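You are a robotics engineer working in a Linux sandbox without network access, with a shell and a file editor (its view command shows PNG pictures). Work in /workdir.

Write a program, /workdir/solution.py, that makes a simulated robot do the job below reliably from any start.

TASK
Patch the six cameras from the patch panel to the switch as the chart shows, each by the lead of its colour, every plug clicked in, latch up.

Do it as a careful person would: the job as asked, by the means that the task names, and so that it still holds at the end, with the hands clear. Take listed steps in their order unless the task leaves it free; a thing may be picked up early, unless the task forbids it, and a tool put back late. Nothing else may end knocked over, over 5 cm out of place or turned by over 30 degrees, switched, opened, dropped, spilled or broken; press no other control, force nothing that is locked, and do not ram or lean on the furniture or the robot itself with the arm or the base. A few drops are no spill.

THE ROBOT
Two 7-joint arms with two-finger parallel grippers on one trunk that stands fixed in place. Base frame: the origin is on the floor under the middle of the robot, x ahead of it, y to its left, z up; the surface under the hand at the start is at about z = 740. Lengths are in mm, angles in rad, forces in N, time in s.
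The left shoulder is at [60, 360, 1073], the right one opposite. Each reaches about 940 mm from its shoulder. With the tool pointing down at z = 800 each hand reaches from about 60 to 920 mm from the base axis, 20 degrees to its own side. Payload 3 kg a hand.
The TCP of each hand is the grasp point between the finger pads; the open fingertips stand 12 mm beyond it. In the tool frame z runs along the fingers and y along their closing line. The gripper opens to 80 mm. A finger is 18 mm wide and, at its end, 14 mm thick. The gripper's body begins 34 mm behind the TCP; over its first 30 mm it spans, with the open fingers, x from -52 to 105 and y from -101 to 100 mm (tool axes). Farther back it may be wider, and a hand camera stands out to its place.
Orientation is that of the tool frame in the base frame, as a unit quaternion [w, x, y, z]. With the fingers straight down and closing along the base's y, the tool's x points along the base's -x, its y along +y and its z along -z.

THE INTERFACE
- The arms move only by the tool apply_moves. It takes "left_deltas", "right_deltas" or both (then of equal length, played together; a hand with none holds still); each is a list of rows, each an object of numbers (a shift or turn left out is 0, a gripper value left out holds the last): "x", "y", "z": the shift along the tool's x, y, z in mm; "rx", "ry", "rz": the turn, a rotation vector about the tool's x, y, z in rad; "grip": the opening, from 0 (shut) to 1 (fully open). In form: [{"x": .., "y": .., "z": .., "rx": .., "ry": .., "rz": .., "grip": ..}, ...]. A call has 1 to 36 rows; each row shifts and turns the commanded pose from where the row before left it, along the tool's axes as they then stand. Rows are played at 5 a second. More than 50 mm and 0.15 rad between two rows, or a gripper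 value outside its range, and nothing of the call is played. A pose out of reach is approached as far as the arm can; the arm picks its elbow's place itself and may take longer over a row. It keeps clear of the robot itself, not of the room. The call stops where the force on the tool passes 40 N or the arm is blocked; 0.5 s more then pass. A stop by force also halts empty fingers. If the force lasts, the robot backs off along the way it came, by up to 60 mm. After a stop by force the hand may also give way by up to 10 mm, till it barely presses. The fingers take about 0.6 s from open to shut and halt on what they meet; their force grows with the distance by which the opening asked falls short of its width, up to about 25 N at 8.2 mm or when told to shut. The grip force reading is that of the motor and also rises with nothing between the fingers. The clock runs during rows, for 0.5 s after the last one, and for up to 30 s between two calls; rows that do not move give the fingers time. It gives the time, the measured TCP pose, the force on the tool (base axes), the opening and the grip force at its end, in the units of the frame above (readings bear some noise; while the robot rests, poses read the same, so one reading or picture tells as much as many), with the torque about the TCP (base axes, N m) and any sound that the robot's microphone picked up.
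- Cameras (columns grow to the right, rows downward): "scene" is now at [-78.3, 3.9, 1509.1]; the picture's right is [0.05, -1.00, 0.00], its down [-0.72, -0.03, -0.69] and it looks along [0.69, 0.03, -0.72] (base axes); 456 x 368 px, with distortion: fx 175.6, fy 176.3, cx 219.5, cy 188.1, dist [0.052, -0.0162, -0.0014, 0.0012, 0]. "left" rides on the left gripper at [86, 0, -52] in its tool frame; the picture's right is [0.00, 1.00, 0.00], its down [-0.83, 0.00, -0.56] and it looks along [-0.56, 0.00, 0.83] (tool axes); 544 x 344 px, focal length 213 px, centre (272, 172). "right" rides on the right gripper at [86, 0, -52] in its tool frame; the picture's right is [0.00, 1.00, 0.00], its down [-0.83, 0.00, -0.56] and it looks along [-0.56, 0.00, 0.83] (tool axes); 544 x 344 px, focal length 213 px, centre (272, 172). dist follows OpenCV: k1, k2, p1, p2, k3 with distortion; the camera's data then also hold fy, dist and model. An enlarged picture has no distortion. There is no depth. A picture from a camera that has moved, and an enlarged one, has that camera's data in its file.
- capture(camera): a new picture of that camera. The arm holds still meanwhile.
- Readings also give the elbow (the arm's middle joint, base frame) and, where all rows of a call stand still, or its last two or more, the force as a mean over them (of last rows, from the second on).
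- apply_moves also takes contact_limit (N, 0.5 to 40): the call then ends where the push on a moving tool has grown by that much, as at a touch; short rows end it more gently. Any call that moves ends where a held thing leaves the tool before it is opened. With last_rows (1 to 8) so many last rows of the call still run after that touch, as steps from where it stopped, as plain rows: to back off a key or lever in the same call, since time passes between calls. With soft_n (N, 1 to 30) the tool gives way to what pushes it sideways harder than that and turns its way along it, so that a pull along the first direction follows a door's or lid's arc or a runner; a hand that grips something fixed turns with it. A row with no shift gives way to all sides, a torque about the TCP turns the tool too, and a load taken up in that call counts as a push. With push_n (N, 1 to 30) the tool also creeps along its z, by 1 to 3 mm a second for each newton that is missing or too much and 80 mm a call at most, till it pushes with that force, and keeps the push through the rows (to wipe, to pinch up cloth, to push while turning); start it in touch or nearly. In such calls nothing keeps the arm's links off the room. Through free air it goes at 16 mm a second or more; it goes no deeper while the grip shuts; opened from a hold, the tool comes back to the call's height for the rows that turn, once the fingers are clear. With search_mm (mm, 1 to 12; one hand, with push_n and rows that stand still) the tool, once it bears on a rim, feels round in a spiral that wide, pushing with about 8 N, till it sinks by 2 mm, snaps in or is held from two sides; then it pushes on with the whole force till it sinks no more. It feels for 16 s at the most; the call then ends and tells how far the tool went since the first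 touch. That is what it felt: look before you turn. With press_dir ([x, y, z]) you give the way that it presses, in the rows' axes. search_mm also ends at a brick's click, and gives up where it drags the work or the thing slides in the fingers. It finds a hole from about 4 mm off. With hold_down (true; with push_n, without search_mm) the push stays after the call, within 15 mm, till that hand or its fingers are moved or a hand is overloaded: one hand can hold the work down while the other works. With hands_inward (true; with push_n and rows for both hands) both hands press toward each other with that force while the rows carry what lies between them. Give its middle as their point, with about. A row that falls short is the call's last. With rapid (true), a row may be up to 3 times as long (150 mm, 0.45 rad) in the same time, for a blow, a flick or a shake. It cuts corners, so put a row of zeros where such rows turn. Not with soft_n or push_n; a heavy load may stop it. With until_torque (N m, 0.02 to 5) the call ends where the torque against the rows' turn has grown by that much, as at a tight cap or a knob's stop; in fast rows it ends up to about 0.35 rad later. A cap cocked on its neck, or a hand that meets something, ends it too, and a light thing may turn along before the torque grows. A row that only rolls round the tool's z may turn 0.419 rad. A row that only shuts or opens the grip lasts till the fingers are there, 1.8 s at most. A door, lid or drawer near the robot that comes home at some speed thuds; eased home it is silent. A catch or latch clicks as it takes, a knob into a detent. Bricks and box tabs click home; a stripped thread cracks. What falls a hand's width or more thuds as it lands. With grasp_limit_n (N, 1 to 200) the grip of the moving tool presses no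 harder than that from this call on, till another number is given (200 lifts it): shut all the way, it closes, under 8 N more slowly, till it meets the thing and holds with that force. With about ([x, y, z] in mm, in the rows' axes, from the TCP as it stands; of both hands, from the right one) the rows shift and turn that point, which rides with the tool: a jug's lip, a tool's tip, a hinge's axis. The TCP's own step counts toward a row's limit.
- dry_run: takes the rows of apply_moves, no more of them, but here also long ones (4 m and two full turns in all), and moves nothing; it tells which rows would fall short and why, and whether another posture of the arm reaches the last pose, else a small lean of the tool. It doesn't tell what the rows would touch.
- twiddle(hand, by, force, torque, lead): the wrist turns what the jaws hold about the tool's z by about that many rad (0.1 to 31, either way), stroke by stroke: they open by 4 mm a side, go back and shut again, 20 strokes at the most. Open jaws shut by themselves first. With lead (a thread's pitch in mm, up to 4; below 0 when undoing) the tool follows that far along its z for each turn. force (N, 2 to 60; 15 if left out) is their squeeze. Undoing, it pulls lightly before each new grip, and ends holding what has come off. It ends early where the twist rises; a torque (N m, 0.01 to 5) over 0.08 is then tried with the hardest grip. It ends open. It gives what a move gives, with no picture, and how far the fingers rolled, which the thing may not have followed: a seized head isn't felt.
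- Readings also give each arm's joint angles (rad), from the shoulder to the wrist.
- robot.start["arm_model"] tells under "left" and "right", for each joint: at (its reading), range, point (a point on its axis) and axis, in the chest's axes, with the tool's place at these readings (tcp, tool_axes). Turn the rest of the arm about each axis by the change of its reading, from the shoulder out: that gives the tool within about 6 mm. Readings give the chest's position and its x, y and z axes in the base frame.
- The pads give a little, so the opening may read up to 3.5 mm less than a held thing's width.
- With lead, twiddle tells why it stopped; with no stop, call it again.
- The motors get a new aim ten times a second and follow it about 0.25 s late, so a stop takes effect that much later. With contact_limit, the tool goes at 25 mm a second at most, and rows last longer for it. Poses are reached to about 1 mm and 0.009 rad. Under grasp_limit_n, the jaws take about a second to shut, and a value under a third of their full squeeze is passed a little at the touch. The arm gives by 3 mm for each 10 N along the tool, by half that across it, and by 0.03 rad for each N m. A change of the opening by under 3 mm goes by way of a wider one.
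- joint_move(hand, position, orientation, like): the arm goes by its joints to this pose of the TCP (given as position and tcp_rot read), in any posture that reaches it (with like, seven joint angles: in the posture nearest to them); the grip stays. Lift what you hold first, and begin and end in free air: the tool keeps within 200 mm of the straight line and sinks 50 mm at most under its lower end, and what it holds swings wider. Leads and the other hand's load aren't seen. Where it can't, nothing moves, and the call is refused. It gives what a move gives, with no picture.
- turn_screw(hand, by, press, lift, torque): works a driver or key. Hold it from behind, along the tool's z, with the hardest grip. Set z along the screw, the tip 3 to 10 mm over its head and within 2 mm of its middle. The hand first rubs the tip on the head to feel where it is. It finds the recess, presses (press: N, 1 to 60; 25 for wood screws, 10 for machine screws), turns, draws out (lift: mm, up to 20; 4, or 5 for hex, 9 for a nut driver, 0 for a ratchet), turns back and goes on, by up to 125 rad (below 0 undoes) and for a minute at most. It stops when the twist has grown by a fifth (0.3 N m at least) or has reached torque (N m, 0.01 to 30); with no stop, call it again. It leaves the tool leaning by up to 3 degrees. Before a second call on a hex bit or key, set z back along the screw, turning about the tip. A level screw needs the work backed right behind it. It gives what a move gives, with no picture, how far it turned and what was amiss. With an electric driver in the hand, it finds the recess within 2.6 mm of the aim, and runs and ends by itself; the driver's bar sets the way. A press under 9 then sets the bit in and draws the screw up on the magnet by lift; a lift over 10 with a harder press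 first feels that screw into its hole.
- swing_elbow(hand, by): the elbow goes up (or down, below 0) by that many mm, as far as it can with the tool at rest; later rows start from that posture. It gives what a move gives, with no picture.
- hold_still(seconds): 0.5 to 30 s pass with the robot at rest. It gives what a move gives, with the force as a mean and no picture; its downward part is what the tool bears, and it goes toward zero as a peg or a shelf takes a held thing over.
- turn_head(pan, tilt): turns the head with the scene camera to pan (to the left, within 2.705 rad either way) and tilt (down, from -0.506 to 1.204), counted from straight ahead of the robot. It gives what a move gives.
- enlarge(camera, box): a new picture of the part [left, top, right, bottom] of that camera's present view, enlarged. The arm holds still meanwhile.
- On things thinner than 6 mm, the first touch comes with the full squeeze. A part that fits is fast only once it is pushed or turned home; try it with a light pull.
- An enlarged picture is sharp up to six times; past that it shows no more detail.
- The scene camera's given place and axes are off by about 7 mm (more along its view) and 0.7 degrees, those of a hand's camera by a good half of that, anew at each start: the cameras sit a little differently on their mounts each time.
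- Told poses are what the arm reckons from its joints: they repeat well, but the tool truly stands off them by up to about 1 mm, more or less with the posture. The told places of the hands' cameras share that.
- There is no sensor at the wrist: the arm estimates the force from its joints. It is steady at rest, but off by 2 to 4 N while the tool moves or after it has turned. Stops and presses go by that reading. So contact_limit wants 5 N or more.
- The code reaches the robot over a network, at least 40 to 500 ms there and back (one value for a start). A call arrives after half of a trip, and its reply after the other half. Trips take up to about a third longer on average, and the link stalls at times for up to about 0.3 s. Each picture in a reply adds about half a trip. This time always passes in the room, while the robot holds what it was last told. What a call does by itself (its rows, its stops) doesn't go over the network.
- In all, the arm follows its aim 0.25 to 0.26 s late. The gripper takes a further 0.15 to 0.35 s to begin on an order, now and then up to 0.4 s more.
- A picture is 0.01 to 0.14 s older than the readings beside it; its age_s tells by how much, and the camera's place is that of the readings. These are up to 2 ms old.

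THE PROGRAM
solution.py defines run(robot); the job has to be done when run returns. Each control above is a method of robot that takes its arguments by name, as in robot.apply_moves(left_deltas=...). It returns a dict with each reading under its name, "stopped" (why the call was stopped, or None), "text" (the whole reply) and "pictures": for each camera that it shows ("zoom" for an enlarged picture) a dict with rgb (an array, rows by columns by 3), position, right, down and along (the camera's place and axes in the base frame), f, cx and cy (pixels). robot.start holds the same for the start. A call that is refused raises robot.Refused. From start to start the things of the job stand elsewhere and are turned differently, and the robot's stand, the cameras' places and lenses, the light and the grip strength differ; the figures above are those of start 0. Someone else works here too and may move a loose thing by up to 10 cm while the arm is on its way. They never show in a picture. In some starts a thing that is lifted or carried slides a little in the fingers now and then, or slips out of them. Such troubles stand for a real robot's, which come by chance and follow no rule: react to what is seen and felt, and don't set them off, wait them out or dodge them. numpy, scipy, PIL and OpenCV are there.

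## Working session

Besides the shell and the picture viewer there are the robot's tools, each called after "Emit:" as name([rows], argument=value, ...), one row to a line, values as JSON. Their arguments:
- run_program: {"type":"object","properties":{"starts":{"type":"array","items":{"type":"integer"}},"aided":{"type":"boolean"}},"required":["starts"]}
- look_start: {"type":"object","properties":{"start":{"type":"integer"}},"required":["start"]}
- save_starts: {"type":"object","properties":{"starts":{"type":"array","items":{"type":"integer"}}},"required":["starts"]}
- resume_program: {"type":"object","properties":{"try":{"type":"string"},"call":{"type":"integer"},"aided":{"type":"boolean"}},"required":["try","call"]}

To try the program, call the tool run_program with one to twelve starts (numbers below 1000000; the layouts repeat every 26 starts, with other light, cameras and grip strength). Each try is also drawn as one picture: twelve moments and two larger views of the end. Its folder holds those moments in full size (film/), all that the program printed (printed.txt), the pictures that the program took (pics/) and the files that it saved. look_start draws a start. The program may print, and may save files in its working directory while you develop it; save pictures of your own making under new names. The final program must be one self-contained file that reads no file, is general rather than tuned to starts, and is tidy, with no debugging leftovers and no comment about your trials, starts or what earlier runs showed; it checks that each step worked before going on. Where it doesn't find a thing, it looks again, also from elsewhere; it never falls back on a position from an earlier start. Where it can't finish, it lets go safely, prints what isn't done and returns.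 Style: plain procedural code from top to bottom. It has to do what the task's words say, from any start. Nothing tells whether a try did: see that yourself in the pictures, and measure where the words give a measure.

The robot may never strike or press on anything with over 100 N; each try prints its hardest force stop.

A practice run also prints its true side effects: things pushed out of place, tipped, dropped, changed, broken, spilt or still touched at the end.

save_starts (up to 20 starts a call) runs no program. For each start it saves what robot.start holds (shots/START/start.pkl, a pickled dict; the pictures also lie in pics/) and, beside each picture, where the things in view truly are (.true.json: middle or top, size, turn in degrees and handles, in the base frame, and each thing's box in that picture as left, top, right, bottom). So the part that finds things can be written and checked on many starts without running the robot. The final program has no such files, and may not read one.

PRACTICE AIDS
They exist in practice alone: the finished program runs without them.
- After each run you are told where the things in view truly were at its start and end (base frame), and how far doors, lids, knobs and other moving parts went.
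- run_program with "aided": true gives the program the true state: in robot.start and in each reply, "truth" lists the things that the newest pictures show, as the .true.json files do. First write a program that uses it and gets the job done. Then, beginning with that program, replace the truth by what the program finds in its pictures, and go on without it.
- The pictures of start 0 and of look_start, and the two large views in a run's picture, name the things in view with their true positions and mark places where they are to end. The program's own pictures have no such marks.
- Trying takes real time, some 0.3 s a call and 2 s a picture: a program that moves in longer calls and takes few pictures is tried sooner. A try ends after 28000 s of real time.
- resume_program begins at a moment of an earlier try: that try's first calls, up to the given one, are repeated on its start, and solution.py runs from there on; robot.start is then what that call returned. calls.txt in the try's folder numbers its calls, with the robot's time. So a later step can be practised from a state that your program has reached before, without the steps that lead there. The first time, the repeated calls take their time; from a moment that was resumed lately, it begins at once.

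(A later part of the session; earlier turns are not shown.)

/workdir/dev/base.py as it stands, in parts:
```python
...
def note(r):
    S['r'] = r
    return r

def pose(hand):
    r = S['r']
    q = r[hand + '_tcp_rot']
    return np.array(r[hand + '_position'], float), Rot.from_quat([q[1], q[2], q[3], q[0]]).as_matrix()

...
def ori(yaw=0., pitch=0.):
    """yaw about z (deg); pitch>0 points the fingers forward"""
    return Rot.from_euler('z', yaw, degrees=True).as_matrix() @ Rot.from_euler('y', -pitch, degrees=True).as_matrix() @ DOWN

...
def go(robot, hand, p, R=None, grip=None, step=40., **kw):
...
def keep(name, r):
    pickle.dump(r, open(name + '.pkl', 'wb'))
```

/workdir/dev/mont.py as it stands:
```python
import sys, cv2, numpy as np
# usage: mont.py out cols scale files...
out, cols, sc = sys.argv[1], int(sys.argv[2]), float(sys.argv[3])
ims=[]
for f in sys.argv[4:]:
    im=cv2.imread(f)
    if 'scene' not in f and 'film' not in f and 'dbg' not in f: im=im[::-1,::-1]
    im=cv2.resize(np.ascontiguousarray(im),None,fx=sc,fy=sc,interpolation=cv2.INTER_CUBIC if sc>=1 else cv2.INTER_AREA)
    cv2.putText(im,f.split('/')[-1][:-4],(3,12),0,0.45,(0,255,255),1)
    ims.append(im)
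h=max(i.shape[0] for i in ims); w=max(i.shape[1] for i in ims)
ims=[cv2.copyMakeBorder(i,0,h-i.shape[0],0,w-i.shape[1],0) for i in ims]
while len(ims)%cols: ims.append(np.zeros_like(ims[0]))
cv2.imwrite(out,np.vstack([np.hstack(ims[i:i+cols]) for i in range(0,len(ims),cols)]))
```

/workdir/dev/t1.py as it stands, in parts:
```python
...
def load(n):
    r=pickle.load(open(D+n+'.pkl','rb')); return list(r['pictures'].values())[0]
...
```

View /workdir/pics/m3.png

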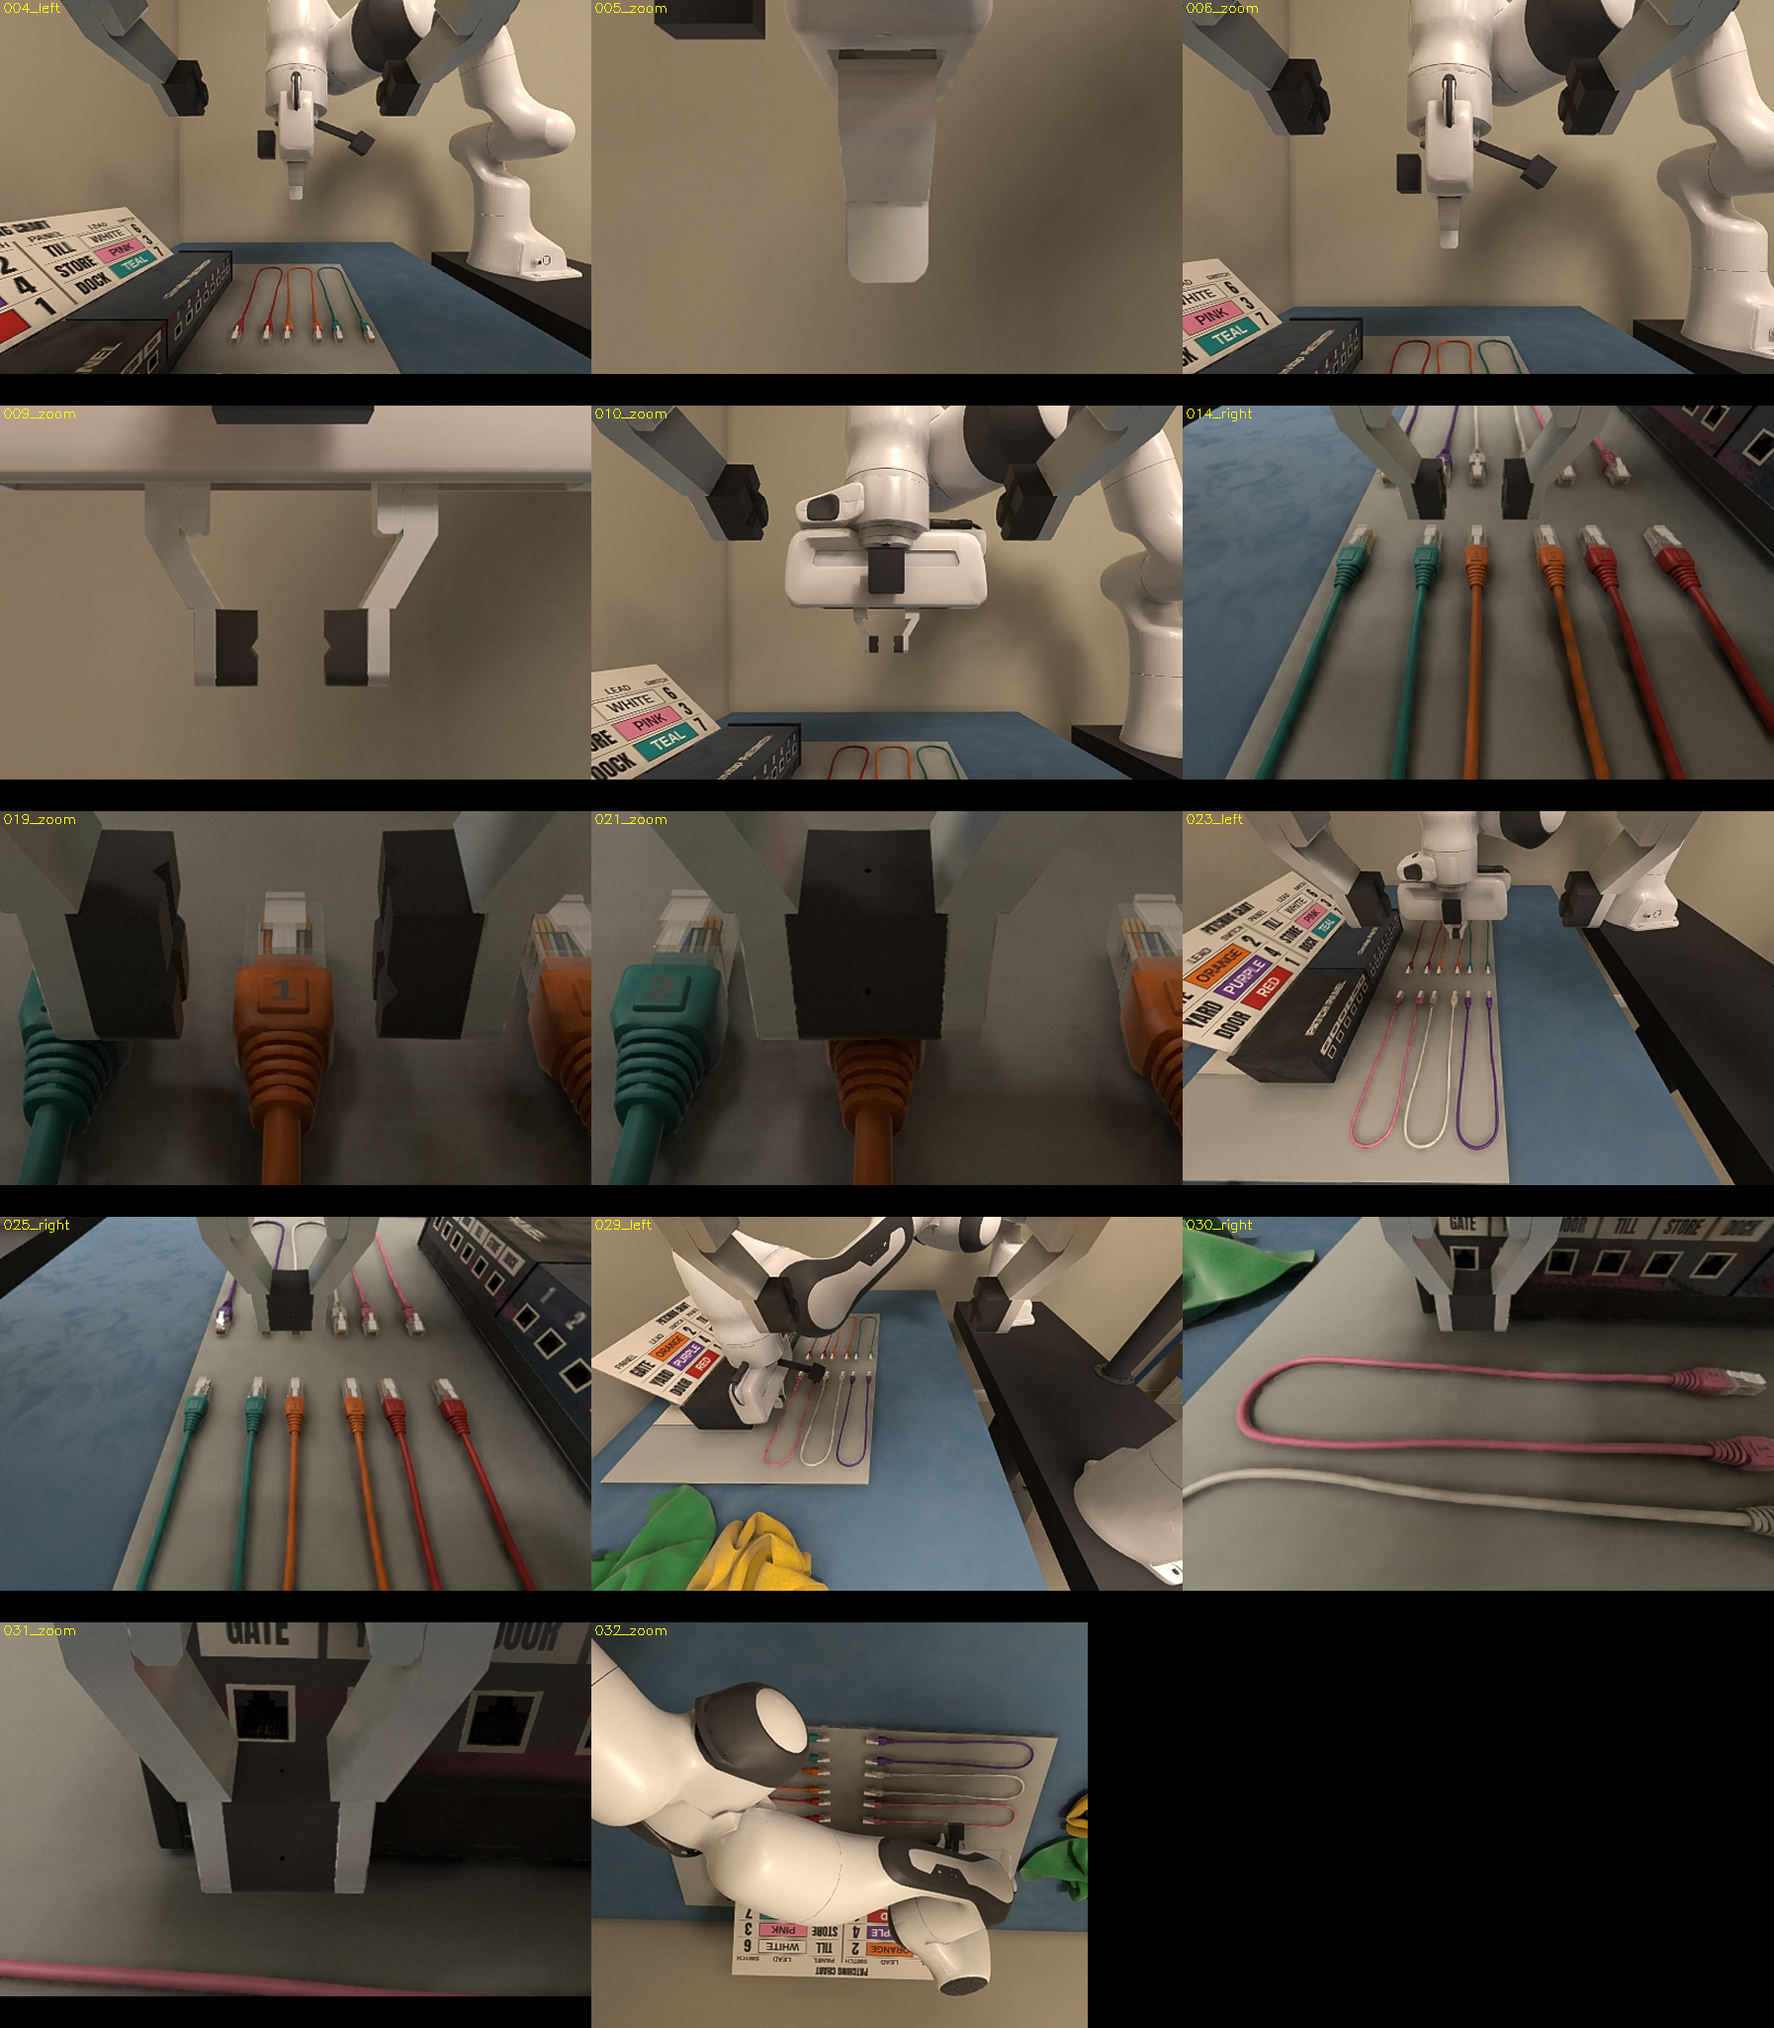

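```bash
cd /workdir; cat dev/base.py > solution.py; cat >> solution.py <<'EOF'

def run(robot):
    note(robot.start)
    T = {t['name']: t for t in robot.start['truth']}
    a = np.array(T['first pink patch plug']['centre']); b = np.array(T['first red patch plug']['centre'])
    c = (a + b) / 2 + [96.5, 0, 35]
    n = 0
    for hand, s in (('right', -1), ('left', 1)):
        other = 'left' if hand == 'right' else 'right'
        go(robot, other, [450, -s * 330, 1080], ori())
        go(robot, hand, [600, s * 40, 950], ori(0, 30))
        keep(hand + '_far', robot.capture(camera=hand))
        keep(hand + '_farz', robot.enlarge(camera=hand, box=[72, 20, 472, 273]))
        for i, (dx, dy, dz, yaw, pitch) in enumerate([(-100, 100, 70, 0, 30), (-30, 100, 45, 0, 15), (-60, 140, 70, 40, 20), (-60, 60, 70, -30, 20), (-50, 100, 110, 0, 5), (-30, 100, 60, 0, 40)]):
            r = go(robot, hand, c + [dx, s * dy, dz], ori(-s * yaw, pitch))
            z = robot.enlarge(camera=hand, box=[72, 20, 472, 273])
            print(z.keys())
            z['pose'] = pose(hand)
            keep(hand + '_c%d' % i, z)
        go(robot, hand, [600, s * 200, 1000], ori(0, 40))
        for g in (1, 0.5, 0.16):
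            r = note(robot.apply_moves(**{hand + '_deltas': [dict(grip=g)]}))
            z = robot.enlarge(camera=hand, box=[112, 142, 432, 344] if g > .3 else [172, 218, 372, 344])
            z['pose'] = pose(hand); z['width'] = r[hand + '_width']
            keep(hand + '_g%d' % (g * 100), z)
    go(robot, 'left', [450, 330, 1080], ori())
    go(robot, 'right', c + [-50, -50, 30], ori(0, 20))
    p0, R0 = pose('right')
    print(p0 - (c + [-50, -50, 30]), Rot.from_matrix(R0 @ ori(0, 20).T).as_rotvec())
    for d in [(0, .3, 0)] * 4 + [(0, -.3, 0)] * 5 + [(0, 0, .3)] * 4 + [(0, 0, -.3)] * 5 + [(1, 0, 0)] * 3 + [(5, 0, 0), (-8, 0, 0), (0, 0, 0)]:
        v = ori(0, 20).T @ d
        r = note(robot.apply_moves(right_deltas=[dict(x=v[0], y=v[1], z=v[2])]))
        p, R = pose('right')
        print(d, (p - p0).round(2), Rot.from_matrix(R @ R0.T).as_rotvec().round(4), r['right_wrist_force'], r['t'])
EOF
```

```text
(no output)
```

Emit:
run_program(starts=[0,4,10], aided=true)

```text
start 0: the program ran to its end; ended at 104 s after 72 calls; force stops 0; side effects: none; picture: runs/006_start0/film.png
truly, at the start (base frame, mm): orange patch lead middle [589.0, -218.0, 751.0]; first orange patch plug middle [568.0, -76.0, 753.0], turned 0.0 degrees; second orange patch plug middle [611.0, -76.0, 753.0], turned 0.0 degrees; purple patch lead middle [520.0, 169.0, 751.0]; first purple patch plug middle [499.0, 27.0, 753.0], turned 180.0 degrees; second purple patch plug middle [541.0, 27.0, 753.0], turned 180.0 degrees; red patch lead middle [659.0, -218.0, 751.0]; first red patch plug middle [638.0, -76.0, 753.0], turned 0.0 degrees; second red patch plug middle [681.0, -76.0, 753.0], turned 0.0 degrees; white patch lead middle [590.0, 169.0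, 751.0]; first white patch plug middle [569.0, 27.0, 753.0], turned 180.0 degrees; second white patch plug middle [611.0, 27.0, 753.0], turned 180.0 degrees; pink patch lead middle [660.0, 169.0, 751.0]; first pink patch plug middle [639.0, 27.0, 753.0], turned 180.0 degrees; second pink patch plug middle [681.0, 27.0, 753.0], turned 180.0 degrees; teal patch lead middle [519.0, -218.0, 751.0]
truly, at the end (base frame, mm): orange patch lead middle [589.0, -218.0, 751.0]; second orange patch plug middle [611.0, -76.0, 753.0], turned 0.0 degrees; purple patch lead middle [520.0, 169.0, 751.0]; red patch lead middle [659.0, -218.0, 751.0]; first red patch plug middle [638.0, -76.0, 753.0], turned 0.0 degrees; second red patch plug middle [681.0, -76.0, 753.0], turned 0.0 degrees; white patch lead middle [590.0, 169.0, 751.0]; second white patch plug middle [611.0, 27.0, 753.0], turned 180.0 degrees; pink patch lead middle [660.0, 169.0, 751.0]; first pink patch plug middle [639.0, 27.0, 753.0], turned 180.0 degrees; second pink patch plug middle [681.0, 27.0, 753.0], turned 180.0 degrees; teal patch lead middle [519.0, -218.0, 751.0]; second red patch plug latch middle [681.0, -63.0, 758.0], turned to -0.0 degrees (shut 0.0, open 8.0); first red patch plug latch middle [638.0, -63.0, 758.0], turned to -0.0 degrees (shut 0.0, open 8.0); second orange patch plug latch middle [611.0, -63.0, 758.0], turned to -0.0 degrees (shut 0.0, open 8.0); patching kit board middle [722.0, -25.0, 744.0], turned -90.0 degrees
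truly, parts that move: second white patch plug latch turns from 0 (shut) to 8 (open) degrees: -0 at the start, -0 to -0 on the way, -0 at the end; first pink patch plug latch turns from 0 (shut) to 8 (open) degrees: -0 at the start, -0 to -0 on the way, -0 at the end; second pink patch plug latch turns from 0 (shut) to 8 (open) degrees: -0 at the start, -0 to -0 on the way, -0 at the end; second orange patch plug latch turns from 0 (shut) to 8 (open) degrees: -0 at the start, -0 to -0 on the way, -0 at the end; first red patch plug latch turns from 0 (shut) to 8 (open) degrees: -0 at the start, -0 to -0 on the way, -0 at the end; second red patch plug latch turns from 0 (shut) to 8 (open) degrees: -0 at the start, -0 to -0 on the way, -0 at the end
outside); the commanded pose is now the measured one
dict_keys(['stopped', 'text', '1.36 times; it has an f, cx and cy of its own', 'truth', 'pictures'])
dict_keys(['stopped', 'text', '1.36 times; it has an f, cx and cy of its own', 'truth', 'pictures'])
dict_keys(['stopped', 'text', '1.36 times; it has an f, cx and cy of its own', 'truth', 'pictures'])
dict_keys(['stopped', 'text', '1.36 times; it has an f, cx and cy of its own', 'truth', 'pictures'])
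dict_keys(['stopped', 'text', '1.36 times; it has an f, cx and cy of its own', 'truth', 'pictures'])
dict_keys(['stopped', 'text', '1.36 times; it has an f, cx and cy of its own', 'truth', 'pictures'])
[-1.4 -0.4 -0.8] [ 0.00231633 -0.00062603 -0.00162191]
(0, 0.3, 0) [0.8 0.8 0.9] [ 0.0016 -0.      0.0023] [-1.6, -0.9, 0.4] 74.3
(0, 0.3, 0) [0.7 1.  1. ] [ 0.0016 -0.      0.0023] [-1.3, -1.1, 0.6] 75.5
(0, 0.3, 0) [0.7 1.  1. ] [ 0.0016 -0.      0.0023] [-1.4, -1.3, 1.0] 76.8
(0, 0.3, 0) [0.9 1.9 0.8] [ 0.0016 -0.      0.0023] [-0.4, -1.4, 1.4] 78.0
(0, -0.3, 0) [0.8 1.8 0.8] [ 0.0016 -0.      0.0023] [0.3, -0.9, 1.3] 79.4
(0, -0.3, 0) [0.8 1.  0.9] [ 0.0016 -0.      0.0023] [-0.3, -1.3, 1.2] 80.7
(0, -0.3, 0) [0.8 1.  0.9] [ 0.0016 -0.      0.0023] [0.1, -1.7, 1.7] 82.0
(0, -0.3, 0) [0.8 1.  0.9] [ 0.0016 -0.      0.0023] [0.0, -1.9, 1.1] 83.2
(0, -0.3, 0) [0.7 0.2 0.9] [ 0.0016 -0.      0.0023] [0.0, -1.5, 1.7] 84.5
(0, 0, 0.3) [0.7 0.2 0.9] [ 0.0016 -0.      0.0023] [-0.3, -1.6, 1.8] 85.7
(0, 0, 0.3) [0.7 0.2 0.9] [ 0.0016 -0.      0.0023] [0.5, -1.5, 1.6] 86.9
(0, 0, 0.3) [0.8 0.1 2. ] [ 0.0016 -0.      0.0023] [0.6, -1.0, 1.2] 88.1
(0, 0, 0.3) [0.8 0.  1.9] [ 0.0016 -0.      0.0023] [0.5, -0.8, 1.6] 89.5
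(0, 0, -0.3) [0.8 0.  1.9] [ 0.0016 -0.      0.0023] [0.8, -0.4, 1.5] 90.7
(0, 0, -0.3) [0.8 0.  1.9] [ 0.0016 -0.      0.0023] [0.6, -0.6, 1.0] 92.1
(0, 0, -0.3) [0.7 0.  0.8] [ 0.0016 -0.      0.0023] [1.1, -0.8, 1.6] 93.4
(0, 0, -0.3) [0.7 0.  0.9] [ 0.0016 -0.      0.0023] [1.1, -0.6, 1.6] 94.6
(0, 0, -0.3) [0.7 0.  0.9] [ 0.0016 -0.      0.0023] [1.2, -0.8, 1.6] 95.9
(1, 0, 0) [1.8 0.2 0.8] [ 0.0016 -0.      0.0023] [0.5, -1.1, 0.8] 97.2
(1, 0, 0) [2.8 0.1 0.8] [ 0.0016 -0.      0.0023] [1.0, -1.5, 0.8] 98.4
(1, 0, 0) [3.7 0.1 0.8] [ 0.0016 -0.      0.0023] [0.1, -1.3, 1.5] 99.7
(5, 0, 0) [8.4 0.9 0.2] [ 0.0016 -0.      0.0023] [-0.5, -1.2, 2.4] 100.9
(-8, 0, 0) [0.8 0.4 0. ] [ 0.0016 -0.      0.0023] [0.3, -1.6, 1.9] 102.2
(0, 0, 0) [0.8 0.3 0.2] [ 0.0016 -0.      0.0023] [-0.2, -0.6, 1.9] 103.4

start 4: the program ran to its end; ended at 82 s after 72 calls; force stops 0; side effects: none; picture: runs/006_start4/film.png
truly, at the start (base frame, mm): orange patch lead middle [650.0, -225.0, 751.0]; first orange patch plug middle [627.0, -83.0, 753.0], turned 1.0 degrees; second orange patch plug middle [669.0, -83.0, 753.0], turned 1.0 degrees; purple patch lead middle [574.0, 161.0, 751.0]; first purple patch plug middle [555.0, 19.0, 753.0], turned -179.0 degrees; second purple patch plug middle [597.0, 20.0, 753.0], turned -179.0 degrees; red patch lead middle [720.0, -224.0, 751.0]; first red patch plug middle [697.0, -82.0, 753.0], turned 1.0 degrees; second red patch plug middle [739.0, -82.0, 753.0], turned 1.0 degrees; white patch lead middle [644.0, 162.0, 751.0]; first white patch plug middle [625.0, 20.0, 753.0], turned -179.0 degrees; second white patch plug middle [667.0, 21.0, 753.0], turned -179.0 degrees; pink patch lead middle [714.0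, 163.0, 751.0]; first pink patch plug middle [695.0, 21.0, 753.0], turned -179.0 degrees; second pink patch plug middle [737.0, 22.0, 753.0], turned -179.0 degrees; teal patch lead middle [580.0, -226.0, 751.0]
truly, at the end (base frame, mm): orange patch lead middle [650.0, -225.0, 751.0]; first orange patch plug middle [627.0, -83.0, 753.0], turned 1.0 degrees; second orange patch plug middle [669.0, -83.0, 753.0], turned 1.0 degrees; purple patch lead middle [574.0, 161.0, 751.0]; second purple patch plug middle [597.0, 20.0, 753.0], turned -179.0 degrees; red patch lead middle [720.0, -224.0, 751.0]; first red patch plug middle [697.0, -82.0, 753.0], turned 1.0 degrees; second red patch plug middle [739.0, -82.0, 753.0], turned 1.0 degrees; white patch lead middle [644.0, 162.0, 751.0]; first white patch plug middle [625.0, 20.0, 753.0], turned -179.0 degrees; second white patch plug middle [667.0, 21.0, 753.0], turned -179.0 degrees; pink patch lead middle [714.0, 163.0, 751.0]; first pink patch plug middle [695.0, 21.0, 753.0], turned -179.0 degrees; second pink patch plug middle [737.0, 22.0, 753.0], turned -179.0 degrees; teal patch lead middle [580.0, -226.0, 751.0]; second teal patch plug middle [599.0, -84.0, 753.0], turned 1.0 degrees
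es'])
dict_keys(['stopped', 'text', '1.36 times; it has an f, cx and cy of its own', 'truth', 'pictures'])
dict_keys(['stopped', 'text', '1.36 times; it has an f, cx and cy of its own', 'truth', 'pictures'])
dict_keys(['stopped', 'text', '1.36 times; it has an f, cx and cy of its own', 'truth', 'pictures'])
dict_keys(['stopped', 'text', '1.36 times; it has an f, cx and cy of its own', 'truth', 'pictures'])
dict_keys(['stopped', 'text', '1.36 times; it has an f, cx and cy of its own', 'truth', 'pictures'])
dict_keys(['stopped', 'text', '1.36 times; it has an f, cx and cy of its own', 'truth', 'pictures'])
[-0.8  0.8  0.2] [ 0.00231713  0.00331336 -0.00162247]
(0, 0.3, 0) [-1.  -0.2 -0.1] [ 0.002  -0.002   0.0003] [0.0, 2.1, 0.7] 60.2
(0, 0.3, 0) [-1.  -0.2  0. ] [ 0.002  -0.002   0.0003] [0.0, 2.3, 0.2] 61.2
(0, 0.3, 0) [-1.1  0.9 -0.2] [ 0.002  -0.002   0.0003] [0.1, 1.8, 0.4] 62.1
(0, 0.3, 0) [-1.1  0.8 -0.2] [ 0.002  -0.002   0.0003] [0.4, 2.0, 0.1] 63.1
(0, -0.3, 0) [-1.1  0.8 -0.2] [ 0.002  -0.002   0.0003] [0.2, 1.9, 0.2] 64.1
(0, -0.3, 0) [-1.1  0.8 -0.2] [ 0.002  -0.002   0.0003] [0.0, 1.6, 0.3] 65.0
(0, -0.3, 0) [-0.9 -0.3  0. ] [ 0.002  -0.002   0.0003] [0.2, 1.4, 0.7] 66.0
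(0, -0.3, 0) [-0.9 -0.2  0.1] [ 0.002  -0.002   0.0003] [0.1, 1.1, 0.6] 67.0
(0, -0.3, 0) [-0.9 -0.2  0.1] [ 0.002  -0.002   0.0003] [0.1, 0.9, 0.4] 67.9
(0, 0, 0.3) [-0.9 -0.2  0.1] [ 0.002  -0.002   0.0003] [0.3, 0.8, 0.4] 68.9
(0, 0, 0.3) [-0.9 -0.2  0.8] [ 0.002  -0.002   0.0003] [0.3, 0.4, -0.1] 69.8
(0, 0, 0.3) [-0.9 -0.3  0.7] [ 0.002  -0.002   0.0003] [0.4, 0.9, -0.2] 70.8
(0, 0, 0.3) [-0.9 -0.3  0.8] [ 0.002  -0.002   0.0003] [0.2, 0.5, -0.3] 71.8
(0, 0, -0.3) [-0.9 -0.2  0.8] [ 0.002  -0.002   0.0003] [0.0, 0.5, -0.5] 72.7
(0, 0, -0.3) [-0.9 -0.3  0.8] [ 0.002  -0.002   0.0003] [0.0, 0.6, -0.3] 73.7
(0, 0, -0.3) [-0.9 -0.3  0.8] [ 0.002  -0.002   0.0003] [0.2, 0.7, -0.2] 74.7
(0, 0, -0.3) [-1.  -0.4  0.1] [ 0.002  -0.002   0.0003] [0.6, 0.6, 0.3] 75.6
(0, 0, -0.3) [-1.  -0.4  0.2] [ 0.002  -0.002   0.0003] [0.7, 0.6, 0.3] 76.6
(1, 0, 0) [ 0.2 -0.3  0. ] [ 0.002  -0.002   0.0003] [1.1, 0.3, 0.7] 77.5
(1, 0, 0) [ 1.1 -0.1  0.2] [ 0.002  -0.002   0.0003] [0.5, 0.1, 0.8] 78.5
(1, 0, 0) [ 2.1 -0.6  0.1] [ 0.0016 -0.002   0.0023] [0.9, -0.1, 1.0] 79.4
(5, 0, 0) [ 7.2 -1.1 -0.2] [ 0.002  -0.002   0.0003] [-2.0, 0.3, 0.2] 80.4
(-8, 0, 0) [-1.5 -0.6 -0.2] [-0.     -0.0039 -0.    ] [-0.6, 2.0, 0.6] 81.3
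(0, 0, 0) [-1.3 -0.7 -0.1] [ 0.002  -0.002   0.0003] [-0.7, 2.1, 0.2] 82.3

start 10: the program ran to its end; ended at 65 s after 72 calls; force stops 0; side effects: none; picture: runs/006_start10/film.png
truly, at the start (base frame, mm): orange patch lead middle [595.0, -316.0, 751.0]; first orange patch plug middle [579.0, -174.0, 753.0], turned -2.0 degrees; second orange patch plug middle [621.0, -175.0, 753.0], turned -2.0 degrees; purple patch lead middle [540.0, 73.0, 751.0]; first purple patch plug middle [513.0, -68.0, 753.0], turned 178.0 degrees; second purple patch plug middle [555.0, -69.0, 753.0], turned 178.0 degrees; red patch lead middle [665.0, -319.0, 751.0]; first red patch plug middle [649.0, -176.0, 753.0], turned -2.0 degrees; second red patch plug middle [691.0, -178.0, 753.0], turned -2.0 degrees; white patch lead middle [610.0, 70.0, 751.0]; first white patch plug middle [583.0, -70.0, 753.0], turned 178.0 degrees; second white patch plug middle [625.0, -72.0, 753.0], turned 178.0 degrees; pink patch lead middle [680.0, 67.0, 751.0]; first pink patch plug middle [653.0, -73.0, 753.0], turned 178.0 degrees; second pink patch plug middle [695.0, -75.0, 753.0], turned 178.0 degrees; teal patch lead middle [525.0, -313.0, 751.0]
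truly, at the end (base frame, mm): orange patch lead middle [595.0, -316.0, 751.0]; first orange patch plug middle [579.0, -174.0, 753.0], turned -2.0 degrees; second orange patch plug middle [621.0, -175.0, 753.0], turned -2.0 degrees; purple patch lead middle [540.0, 73.0, 751.0]; first purple patch plug middle [513.0, -68.0, 753.0], turned 178.0 degrees; second purple patch plug middle [555.0, -69.0, 753.0], turned 178.0 degrees; red patch lead middle [665.0, -319.0, 751.0]; first red patch plug middle [649.0, -176.0, 753.0], turned -2.0 degrees; second red patch plug middle [691.0, -178.0, 753.0], turned -2.0 degrees; white patch lead middle [610.0, 70.0, 751.0]; first white patch plug middle [583.0, -70.0, 753.0], turned 178.0 degrees; second white patch plug middle [625.0, -72.0, 753.0], turned 178.0 degrees; pink patch lead middle [680.0, 67.0, 751.0]; first pink patch plug middle [653.0, -73.0, 753.0], turned 178.0 degrees; second pink patch plug middle [695.0, -75.0, 753.0], turned 178.0 degrees; teal patch lead middle [525.0, -313.0, 751.0]
])
dict_keys(['stopped', 'text', '1.36 times; it has an f, cx and cy of its own', 'truth', 'pictures'])
dict_keys(['stopped', 'text', '1.36 times; it has an f, cx and cy of its own', 'truth', 'pictures'])
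dict_keys(['stopped', 'text', '1.36 times; it has an f, cx and cy of its own', 'truth', 'pictures'])
dict_keys(['stopped', 'text', '1.36 times; it has an f, cx and cy of its own', 'truth', 'pictures'])
dict_keys(['stopped', 'text', '1.36 times; it has an f, cx and cy of its own', 'truth', 'pictures'])
dict_keys(['stopped', 'text', '1.36 times; it has an f, cx and cy of its own', 'truth', 'pictures'])
[ 0.1 -0.2  0. ] [ 0.00231673  0.00134332 -0.00162219]
(0, 0.3, 0) [-0.1  0.   0.1] [-0.0016 -0.002  -0.0023] [-1.3, -0.4, 0.5] 47.5
(0, 0.3, 0) [-0.1 -0.1  0.1] [-0.0016 -0.002  -0.0023] [-1.3, -0.3, 0.2] 48.2
(0, 0.3, 0) [-0.1 -0.1  0.1] [-0.0016 -0.002  -0.0023] [-1.2, -0.3, 0.3] 49.0
(0, 0.3, 0) [0.2 0.9 0.3] [-0.0016 -0.002  -0.0023] [-1.0, 0.1, 0.0] 49.8
(0, -0.3, 0) [0.2 0.9 0.3] [-0.0016 -0.002  -0.0023] [-0.8, 0.4, 0.0] 50.5
(0, -0.3, 0) [0.2 0.9 0.3] [-0.0016 -0.002  -0.0023] [-0.9, 0.3, -0.3] 51.3
(0, -0.3, 0) [ 1.2 -0.2  0.1] [-0.0016 -0.002  -0.0023] [-0.6, 0.8, 0.2] 52.0
(0, -0.3, 0) [ 1.1 -0.3  0.1] [-0.0016 -0.002  -0.0023] [-0.3, 0.5, 0.3] 52.8
(0, -0.3, 0) [ 1.1 -0.3  0.1] [-0.0016 -0.002  -0.0023] [-0.4, 0.7, 0.4] 53.6
(0, 0, 0.3) [ 1.1 -0.3  0.1] [-0.0016 -0.002  -0.0023] [-0.6, 0.4, 0.4] 54.3
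(0, 0, 0.3) [ 1.1 -0.3  0.1] [-0.0016 -0.002  -0.0023] [-0.5, 0.3, 0.3] 55.1
(0, 0, 0.3) [ 0.8 -1.3  1.4] [-0.0016 -0.002  -0.0023] [-0.6, 0.6, -0.4] 55.9
(0, 0, 0.3) [ 0.9 -1.2  1.3] [-0.0016 -0.002  -0.0023] [-0.2, 0.8, -0.3] 56.6
(0, 0, -0.3) [ 0.9 -1.2  1.3] [-0.0016 -0.002  -0.0023] [0.0, 1.0, -0.1] 57.4
(0, 0, -0.3) [ 0.9 -1.2  1.3] [-0.0016 -0.002  -0.0023] [0.1, 0.7, -0.2] 58.1
(0, 0, -0.3) [ 0.8 -1.1  0. ] [-0.0016 -0.002  -0.0023] [0.5, 1.2, 0.5] 58.9
(0, 0, -0.3) [ 0.8 -1.1  0.1] [-0.0016 -0.002  -0.0023] [0.5, 1.2, 0.5] 59.7
(0, 0, -0.3) [ 0.8 -1.1  0. ] [-0.0016 -0.002  -0.0023] [0.3, 1.1, 0.5] 60.4
(1, 0, 0) [ 0.8 -1.1  0. ] [-0.0016 -0.002  -0.0023] [0.3, 1.1, 0.4] 61.3
(1, 0, 0) [ 1.9 -0.3  0. ] [-0.0016 -0.002  -0.0023] [0.7, 0.8, 1.0] 62.0
(1, 0, 0) [ 3.2 -0.1  0.2] [-0.0016 -0.002  -0.0023] [0.8, 0.2, 0.8] 62.8
(5, 0, 0) [ 8.2 -1.3 -0.3] [-0.0016  0.     -0.0023] [0.4, 1.1, 0.9] 63.5
(-8, 0, 0) [ 0.4 -1.   0.1] [-0.002  -0.002  -0.0003] [-0.2, 0.0, 1.0] 64.3
(0, 0, 0) [ 0.5 -0.8  0.2] [-0.002  -0.002  -0.0003] [0.0, 0.3, 1.4] 65.1
```

```bash
cd /workdir/runs; ls; d=$(ls -d 0*_start4 | tail -1); cd $d; head -1 printed.txt; python3 /workdir/dev/mont.py /workdir/pics/m3.png 3 1 $(ls pics/*.png | grep -v 000_ | head -12)
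```

```text
002_start1
004_start0
005_start0
006_start0
006_start10
006_start4
dict_keys(['stopped', 'text', '1.36 times; it has an f, cx and cy of its own', 'truth', 'pictures'])
```

View /workdir/pics/m3.png

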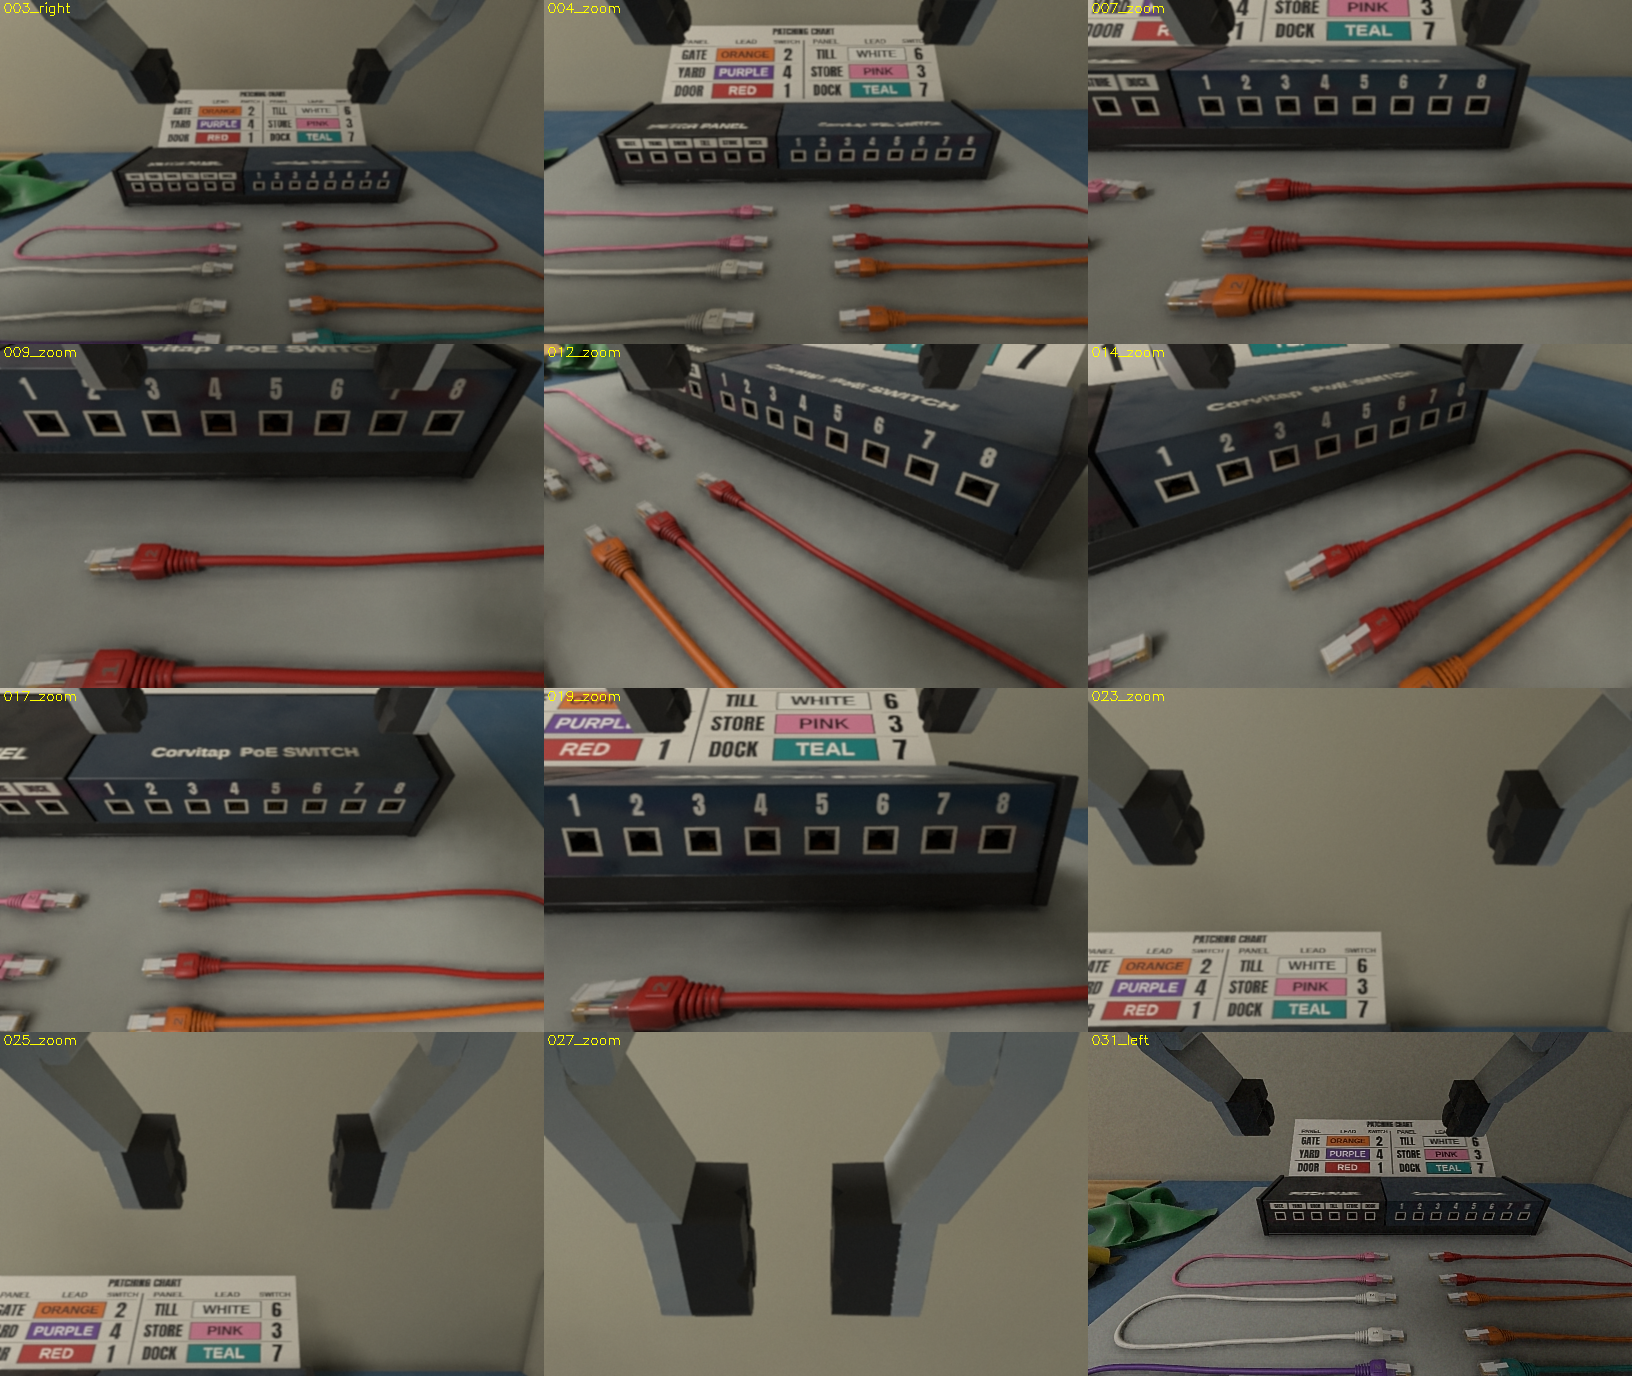

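```bash
cd /workdir; grep -h stopped\  runs/006_start*/printed.txt | cut -c1-400; sed -n 1,14p runs/006_start0/printed.txt | cut -c1-60; python3 - <<'EOF'
import pickle, numpy as np
from scipy.spatial.transform import Rotation as Rot
A=[]
for s in range(26):
    d=pickle.load(open(f'/workdir/shots/{s}/start.pkl','rb'))
    for h in ('left','right'):
        q=d[h+'_tcp_rot']; R=Rot.from_quat([q[1],q[2],q[3],q[0]]).as_matrix(); p=d['pictures'][h]
        A.append(np.r_[R.T@(p['position']-d[h+'_position']), R.T@p['along'], p['f'],p['cx'],p['cy'],p['rgb'].shape[:2]])
    if s<4: print({k:(v if k!='rgb' else v.shape) for k,v in d['pictures']['scene'].items() if k in('f','rgb','position')})
A=np.array(A); np.set_printoptions(precision=4,suppress=True); print(A.mean(0)); print(A.std(0))
for s in (0,4,10):
    seen={}
    import glob
    for f in glob.glob(f'/workdir/runs/006_start{s}/*.pkl'):
        for t in pickle.load(open(f,'rb'))['truth']: seen[t['name']]=t
    for n,t in seen.items():
        if not any(c in n for c in ['orange','purple','white','pink','teal']) and 'first red' not in n and s==0: print(t)
EOF
```

```text
stopped stopped in row 6 (right hand): the arm was blocked (forearm on something outside); the commanded pose is now the measured one
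dict_keys(['stopped', 'text', '1.36 times; it has an f, cx a
dict_keys(['stopped', 'text', '1.36 times; it has an f, cx a
dict_keys(['stopped', 'text', '1.36 times; it has an f, cx a
dict_keys(['stopped', 'text', '1.36 times; it has an f, cx a
dict_keys(['stopped', 'text', '1.36 times; it has an f, cx a
dict_keys(['stopped', 'text', '1.36 times; it has an f, cx a
stopped stopped in row 6 (right hand): the arm was blocked (
dict_keys(['stopped', 'text', '1.36 times; it has an f, cx a
dict_keys(['stopped', 'text', '1.36 times; it has an f, cx a
dict_keys(['stopped', 'text', '1.36 times; it has an f, cx a
dict_keys(['stopped', 'text', '1.36 times; it has an f, cx a
dict_keys(['stopped', 'text', '1.36 times; it has an f, cx a
dict_keys(['stopped', 'text', '1.36 times; it has an f, cx a
[-1.4 -0.4 -0.8] [ 0.00231633 -0.00062603 -0.00162191]
{'position': array([ -78.3,    3.9, 1509.1]), 'f': 175.6, 'rgb': (368, 456, 3)}
{'position': array([ -76.4,    6.5, 1512.5]), 'f': 214.4, 'rgb': (368, 456, 3)}
{'position': array([ -84.8,   10.2, 1500.6]), 'f': 211.5, 'rgb': (368, 456, 3)}
{'position': array([ -79. ,  -25.6, 1514. ]), 'f': 204.7, 'rgb': (368, 456, 3)}
[ 86.5064   0.059  -51.9254  -0.5624  -0.       0.8269 212.8    272.
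 172.     344.     544.    ]
[0.8545 0.8356 0.2948 0.0008 0.0008 0.0005 0.     0.     0.     0.
 0.    ]
{'name': 'red patch lead', 'centre': [659.0, -218.0, 751.0], 'corners': [[638.0, -98.0, 753.0], [642.0, -324.0, 750.0], [675.0, -324.0, 750.0], [680.0, -98.0, 753.0]], 'top_z': 753.0}
{'name': 'second red patch plug', 'centre': [681.0, -76.0, 753.0], 'size': [13.0, 10.0, 45.0], 'yaw': 0.0, 'tilt': 90, 'foot_top_z': [748.0, 758.0]}
{'name': 'yellow cloth', 'centre': [637.0, 447.0, 759.0], 'corners': [[526.0, 462.0, 745.0], [636.0, 373.0, 762.0], [700.0, 389.0, 741.0], [724.0, 539.0, 755.0]], 'top_z': 799.0, 'own_corners': [[526.0, 462.0, 745.0], [567.0, 435.0, 741.0], [700.0, 389.0, 741.0], [693.0, 546.0, 742.0]], 'lies_open': 0.23}
{'name': 'patching kit board', 'centre': [722.0, -25.0, 744.0], 'size': [680.0, 480.0, 8.0], 'yaw': -90.0, 'tilt': 0, 'foot_top_z': [740.0, 748.0]}
{'name': 'desktop network cabinet', 'centre': [792.0, -25.0, 783.0], 'size': [448.0, 114.0, 70.0], 'yaw': -90.0, 'tilt': 0, 'foot_top_z': [748.0, 818.0]}
```

```bash
cd /workdir; cat > dev/vis0.py <<'EOF'
import numpy as np, cv2, pickle
from scipy.spatial.transform import Rotation as Rot
from scipy.optimize import least_squares
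np.set_printoptions(precision=3,suppress=True,linewidth=200)
def cam_of(p):
    A=np.column_stack([p['right'],p['down'],p['along']]); u,_,vt=np.linalg.svd(A)
    return dict(c=np.array(p['position'],float),A=u@vt,f=p['f'],cx=p['cx'],cy=p['cy'],rgb=p['rgb'])
def corr(cam,m):
    return dict(cam,c=cam['c']+cam['A']@m[:3],A=cam['A']@Rot.from_rotvec(m[3:6]).as_matrix())
def proj(cam,P):
    q=(np.asarray(P)-cam['c'])@cam['A']
    z=np.maximum(q[...,2],1e-3)
    return np.stack([cam['cx']-.5+cam['f']*q[...,0]/z,cam['cy']-.5+cam['f']*q[...,1]/z],-1)
def warp(cam,o,a,b,us,vs,img=None):
    P=o+us[None,:,None]*a+vs[:,None,None]*b
    uv=proj(cam,P).astype(np.float32)
    return cv2.remap(cam['rgb'] if img is None else img,uv[...,0],uv[...,1],cv2.INTER_CUBIC)
def Rz(a): return Rot.from_rotvec([0,0,a]).as_matrix()
JY=np.r_[191.5-28*np.arange(6),4.5-28*np.arange(8)]
def ring(res):
    u=np.arange(-10,10.01,res); v=np.arange(-9,9.01,res)
    U,V=np.meshgrid(u,v)
    d=np.maximum(abs(U)-7.4,abs(V)-6.9)
    return np.exp(-d**2/2/.8**2).astype(np.float32)
def find_ring(cam,P,yaw,reach=7):
    res=.25
    R=Rz(yaw); T=ring(res)
    us=np.arange(-10-reach,10.01+reach,res); vs=np.arange(-9-reach,9.01+reach,res)
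    cs=proj(cam,[P+R[:,1]*a+R[:,2]*b for a in(-12,12) for b in (-11,11)])
    if (cs<0).any() or (cs>[543,343]).any(): return None
    g=warp(cam,P,R[:,1],R[:,2],us,vs).astype(np.float32).mean(2)
    m=cv2.matchTemplate(g,T,cv2.TM_CCOEFF_NORMED)
    i,j=np.unravel_index(m.argmax(),m.shape)
    if not(0<i<m.shape[0]-1 and 0<j<m.shape[1]-1): return None
    di=(m[i-1,j]-m[i+1,j])/2/(m[i-1,j]-2*m[i,j]+m[i+1,j]); dj=(m[i,j-1]-m[i,j+1])/2/(m[i,j-1]-2*m[i,j]+m[i,j+1])
    return P+R[:,1]*((j+dj)*res-reach)+R[:,2]*((i+di)*res-reach), m[i,j]
if __name__=='__main__':
  for s,b0 in ((0,[735,-25,788,-0.008]),(4,[792.5,-29,788,0.017]),(10,[747.5,-128,788,-0.037])):
    for h in ('right','left'):
        obs=[]; M=[]
        for i in range(6):
            z=pickle.load(open(f'/workdir/runs/006_start{s}/{h}_c{i}.pkl','rb')); cam=cam_of(z['pictures']['zoom'])
            p,R=z['pose']; M.append(np.r_[R.T@(cam['c']-p),R.T@cam['A'][:,2]])
            for k,y in enumerate(JY):
                r=find_ring(cam,np.array(b0[:3])+Rz(b0[3])[:,1]*y,b0[3])
                if r and r[1]>.8: obs.append((cam,k,proj(cam,r[0]),r[1],i))
        def res(x):
            jy=np.r_[x[11]/2+x[10]*np.arange(5,-1,-1),-x[11]/2-x[10]*np.arange(8)]; jy-=(jy[0]+jy[-1])/2
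            return np.concatenate([proj(corr(c,x[4:10]),x[:3]+Rz(x[3])[:,1]*jy[k])-uv for c,k,uv,_,_ in obs])
        f=least_squares(res,np.r_[b0,np.zeros(6),28,47],x_scale=[1,1,1,.01,1,1,1,.01,.01,.01,1,1])
        print(s,h,len(obs),'score %.2f'%np.mean([o[3] for o in obs]),f.x,'rms %.2f'%np.sqrt(np.mean(f.fun**2)))
        print('     told mount',np.mean(M,0),np.std(M,0))
        pickle.dump(f.x,open(f'/workdir/dev/cal_{s}_{h}.pkl','wb'))
EOF
python3 dev/vis0.py; python3 - <<'EOF'
import pickle,cv2,sys
sys.path.insert(0,'/workdir/dev')
from vis0 import *
d=pickle.load(open('/workdir/shots/0/start.pkl','rb'))
ims=[]
for h in ('left','right','scene'):
    c=cam_of(d['pictures'][h])
    ims.append(warp(c,np.array([1200,800,740.]),np.array([0,-1,0]),np.array([-1,0,0]),np.arange(0,1600,4.),np.arange(0,1100,4.)))
cv2.imwrite('/workdir/pics/m3.png',np.hstack(ims)[...,::-1])
EOF
```

```text
0 right 5 score 0.81 [733.476 -21.825 787.085  -0.009   8.928  -6.564  10.356  -0.022   0.      0.003  26.483  43.957] rms 0.01
     told mount [ 85.241  -0.231 -51.409  -0.563  -0.      0.826] [0.277 0.536 0.398 0.002 0.003 0.001]Traceback (most recent call last):
  File "/workdir/dev/vis0.py", line 50, in <module>
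    f=least_squares(res,np.r_[b0,np.zeros(6),28,47],x_scale=[1,1,1,.01,1,1,1,.01,.01,.01,1,1])
    return func(*args, **kwargs)
    vector_fun = VectorFunction(
        fun_wrapped,
    ...<6 lines>...
        workers=workers
    )
    self._update_fun()
    ~~~~~~~~~~~~~~~~^^
    self.f = self.fun_wrapped(xp_copy(self.x))
             ~~~~~~~~~~~~~~~~^^^^^^^^^^^^^^^^^
    return np.atleast_1d(self.fun(x))
                         ~~~~~~~~^^^
    return self.f(x, *self.args, **self.kwargs)
           ~~~~~~^^^^^^^^^^^^^^^^^^^^^^^^^^^^^^
  File "/workdir/dev/vis0.py", line 49, in res
    return np.concatenate([proj(corr(c,x[4:10]),x[:3]+Rz(x[3])[:,1]*jy[k])-uv for c,k,uv,_,_ in obs])
           ~~~~~~~~~~~~~~^^^^^^^^^^^^^^^^^^^^^^^^^^^^^^^^^^^^^^^^^^^^^^^^^^^^^^^^^^^^^^^^^^^^^^^^^^^^
ValueError: need at least one array to concatenate
```

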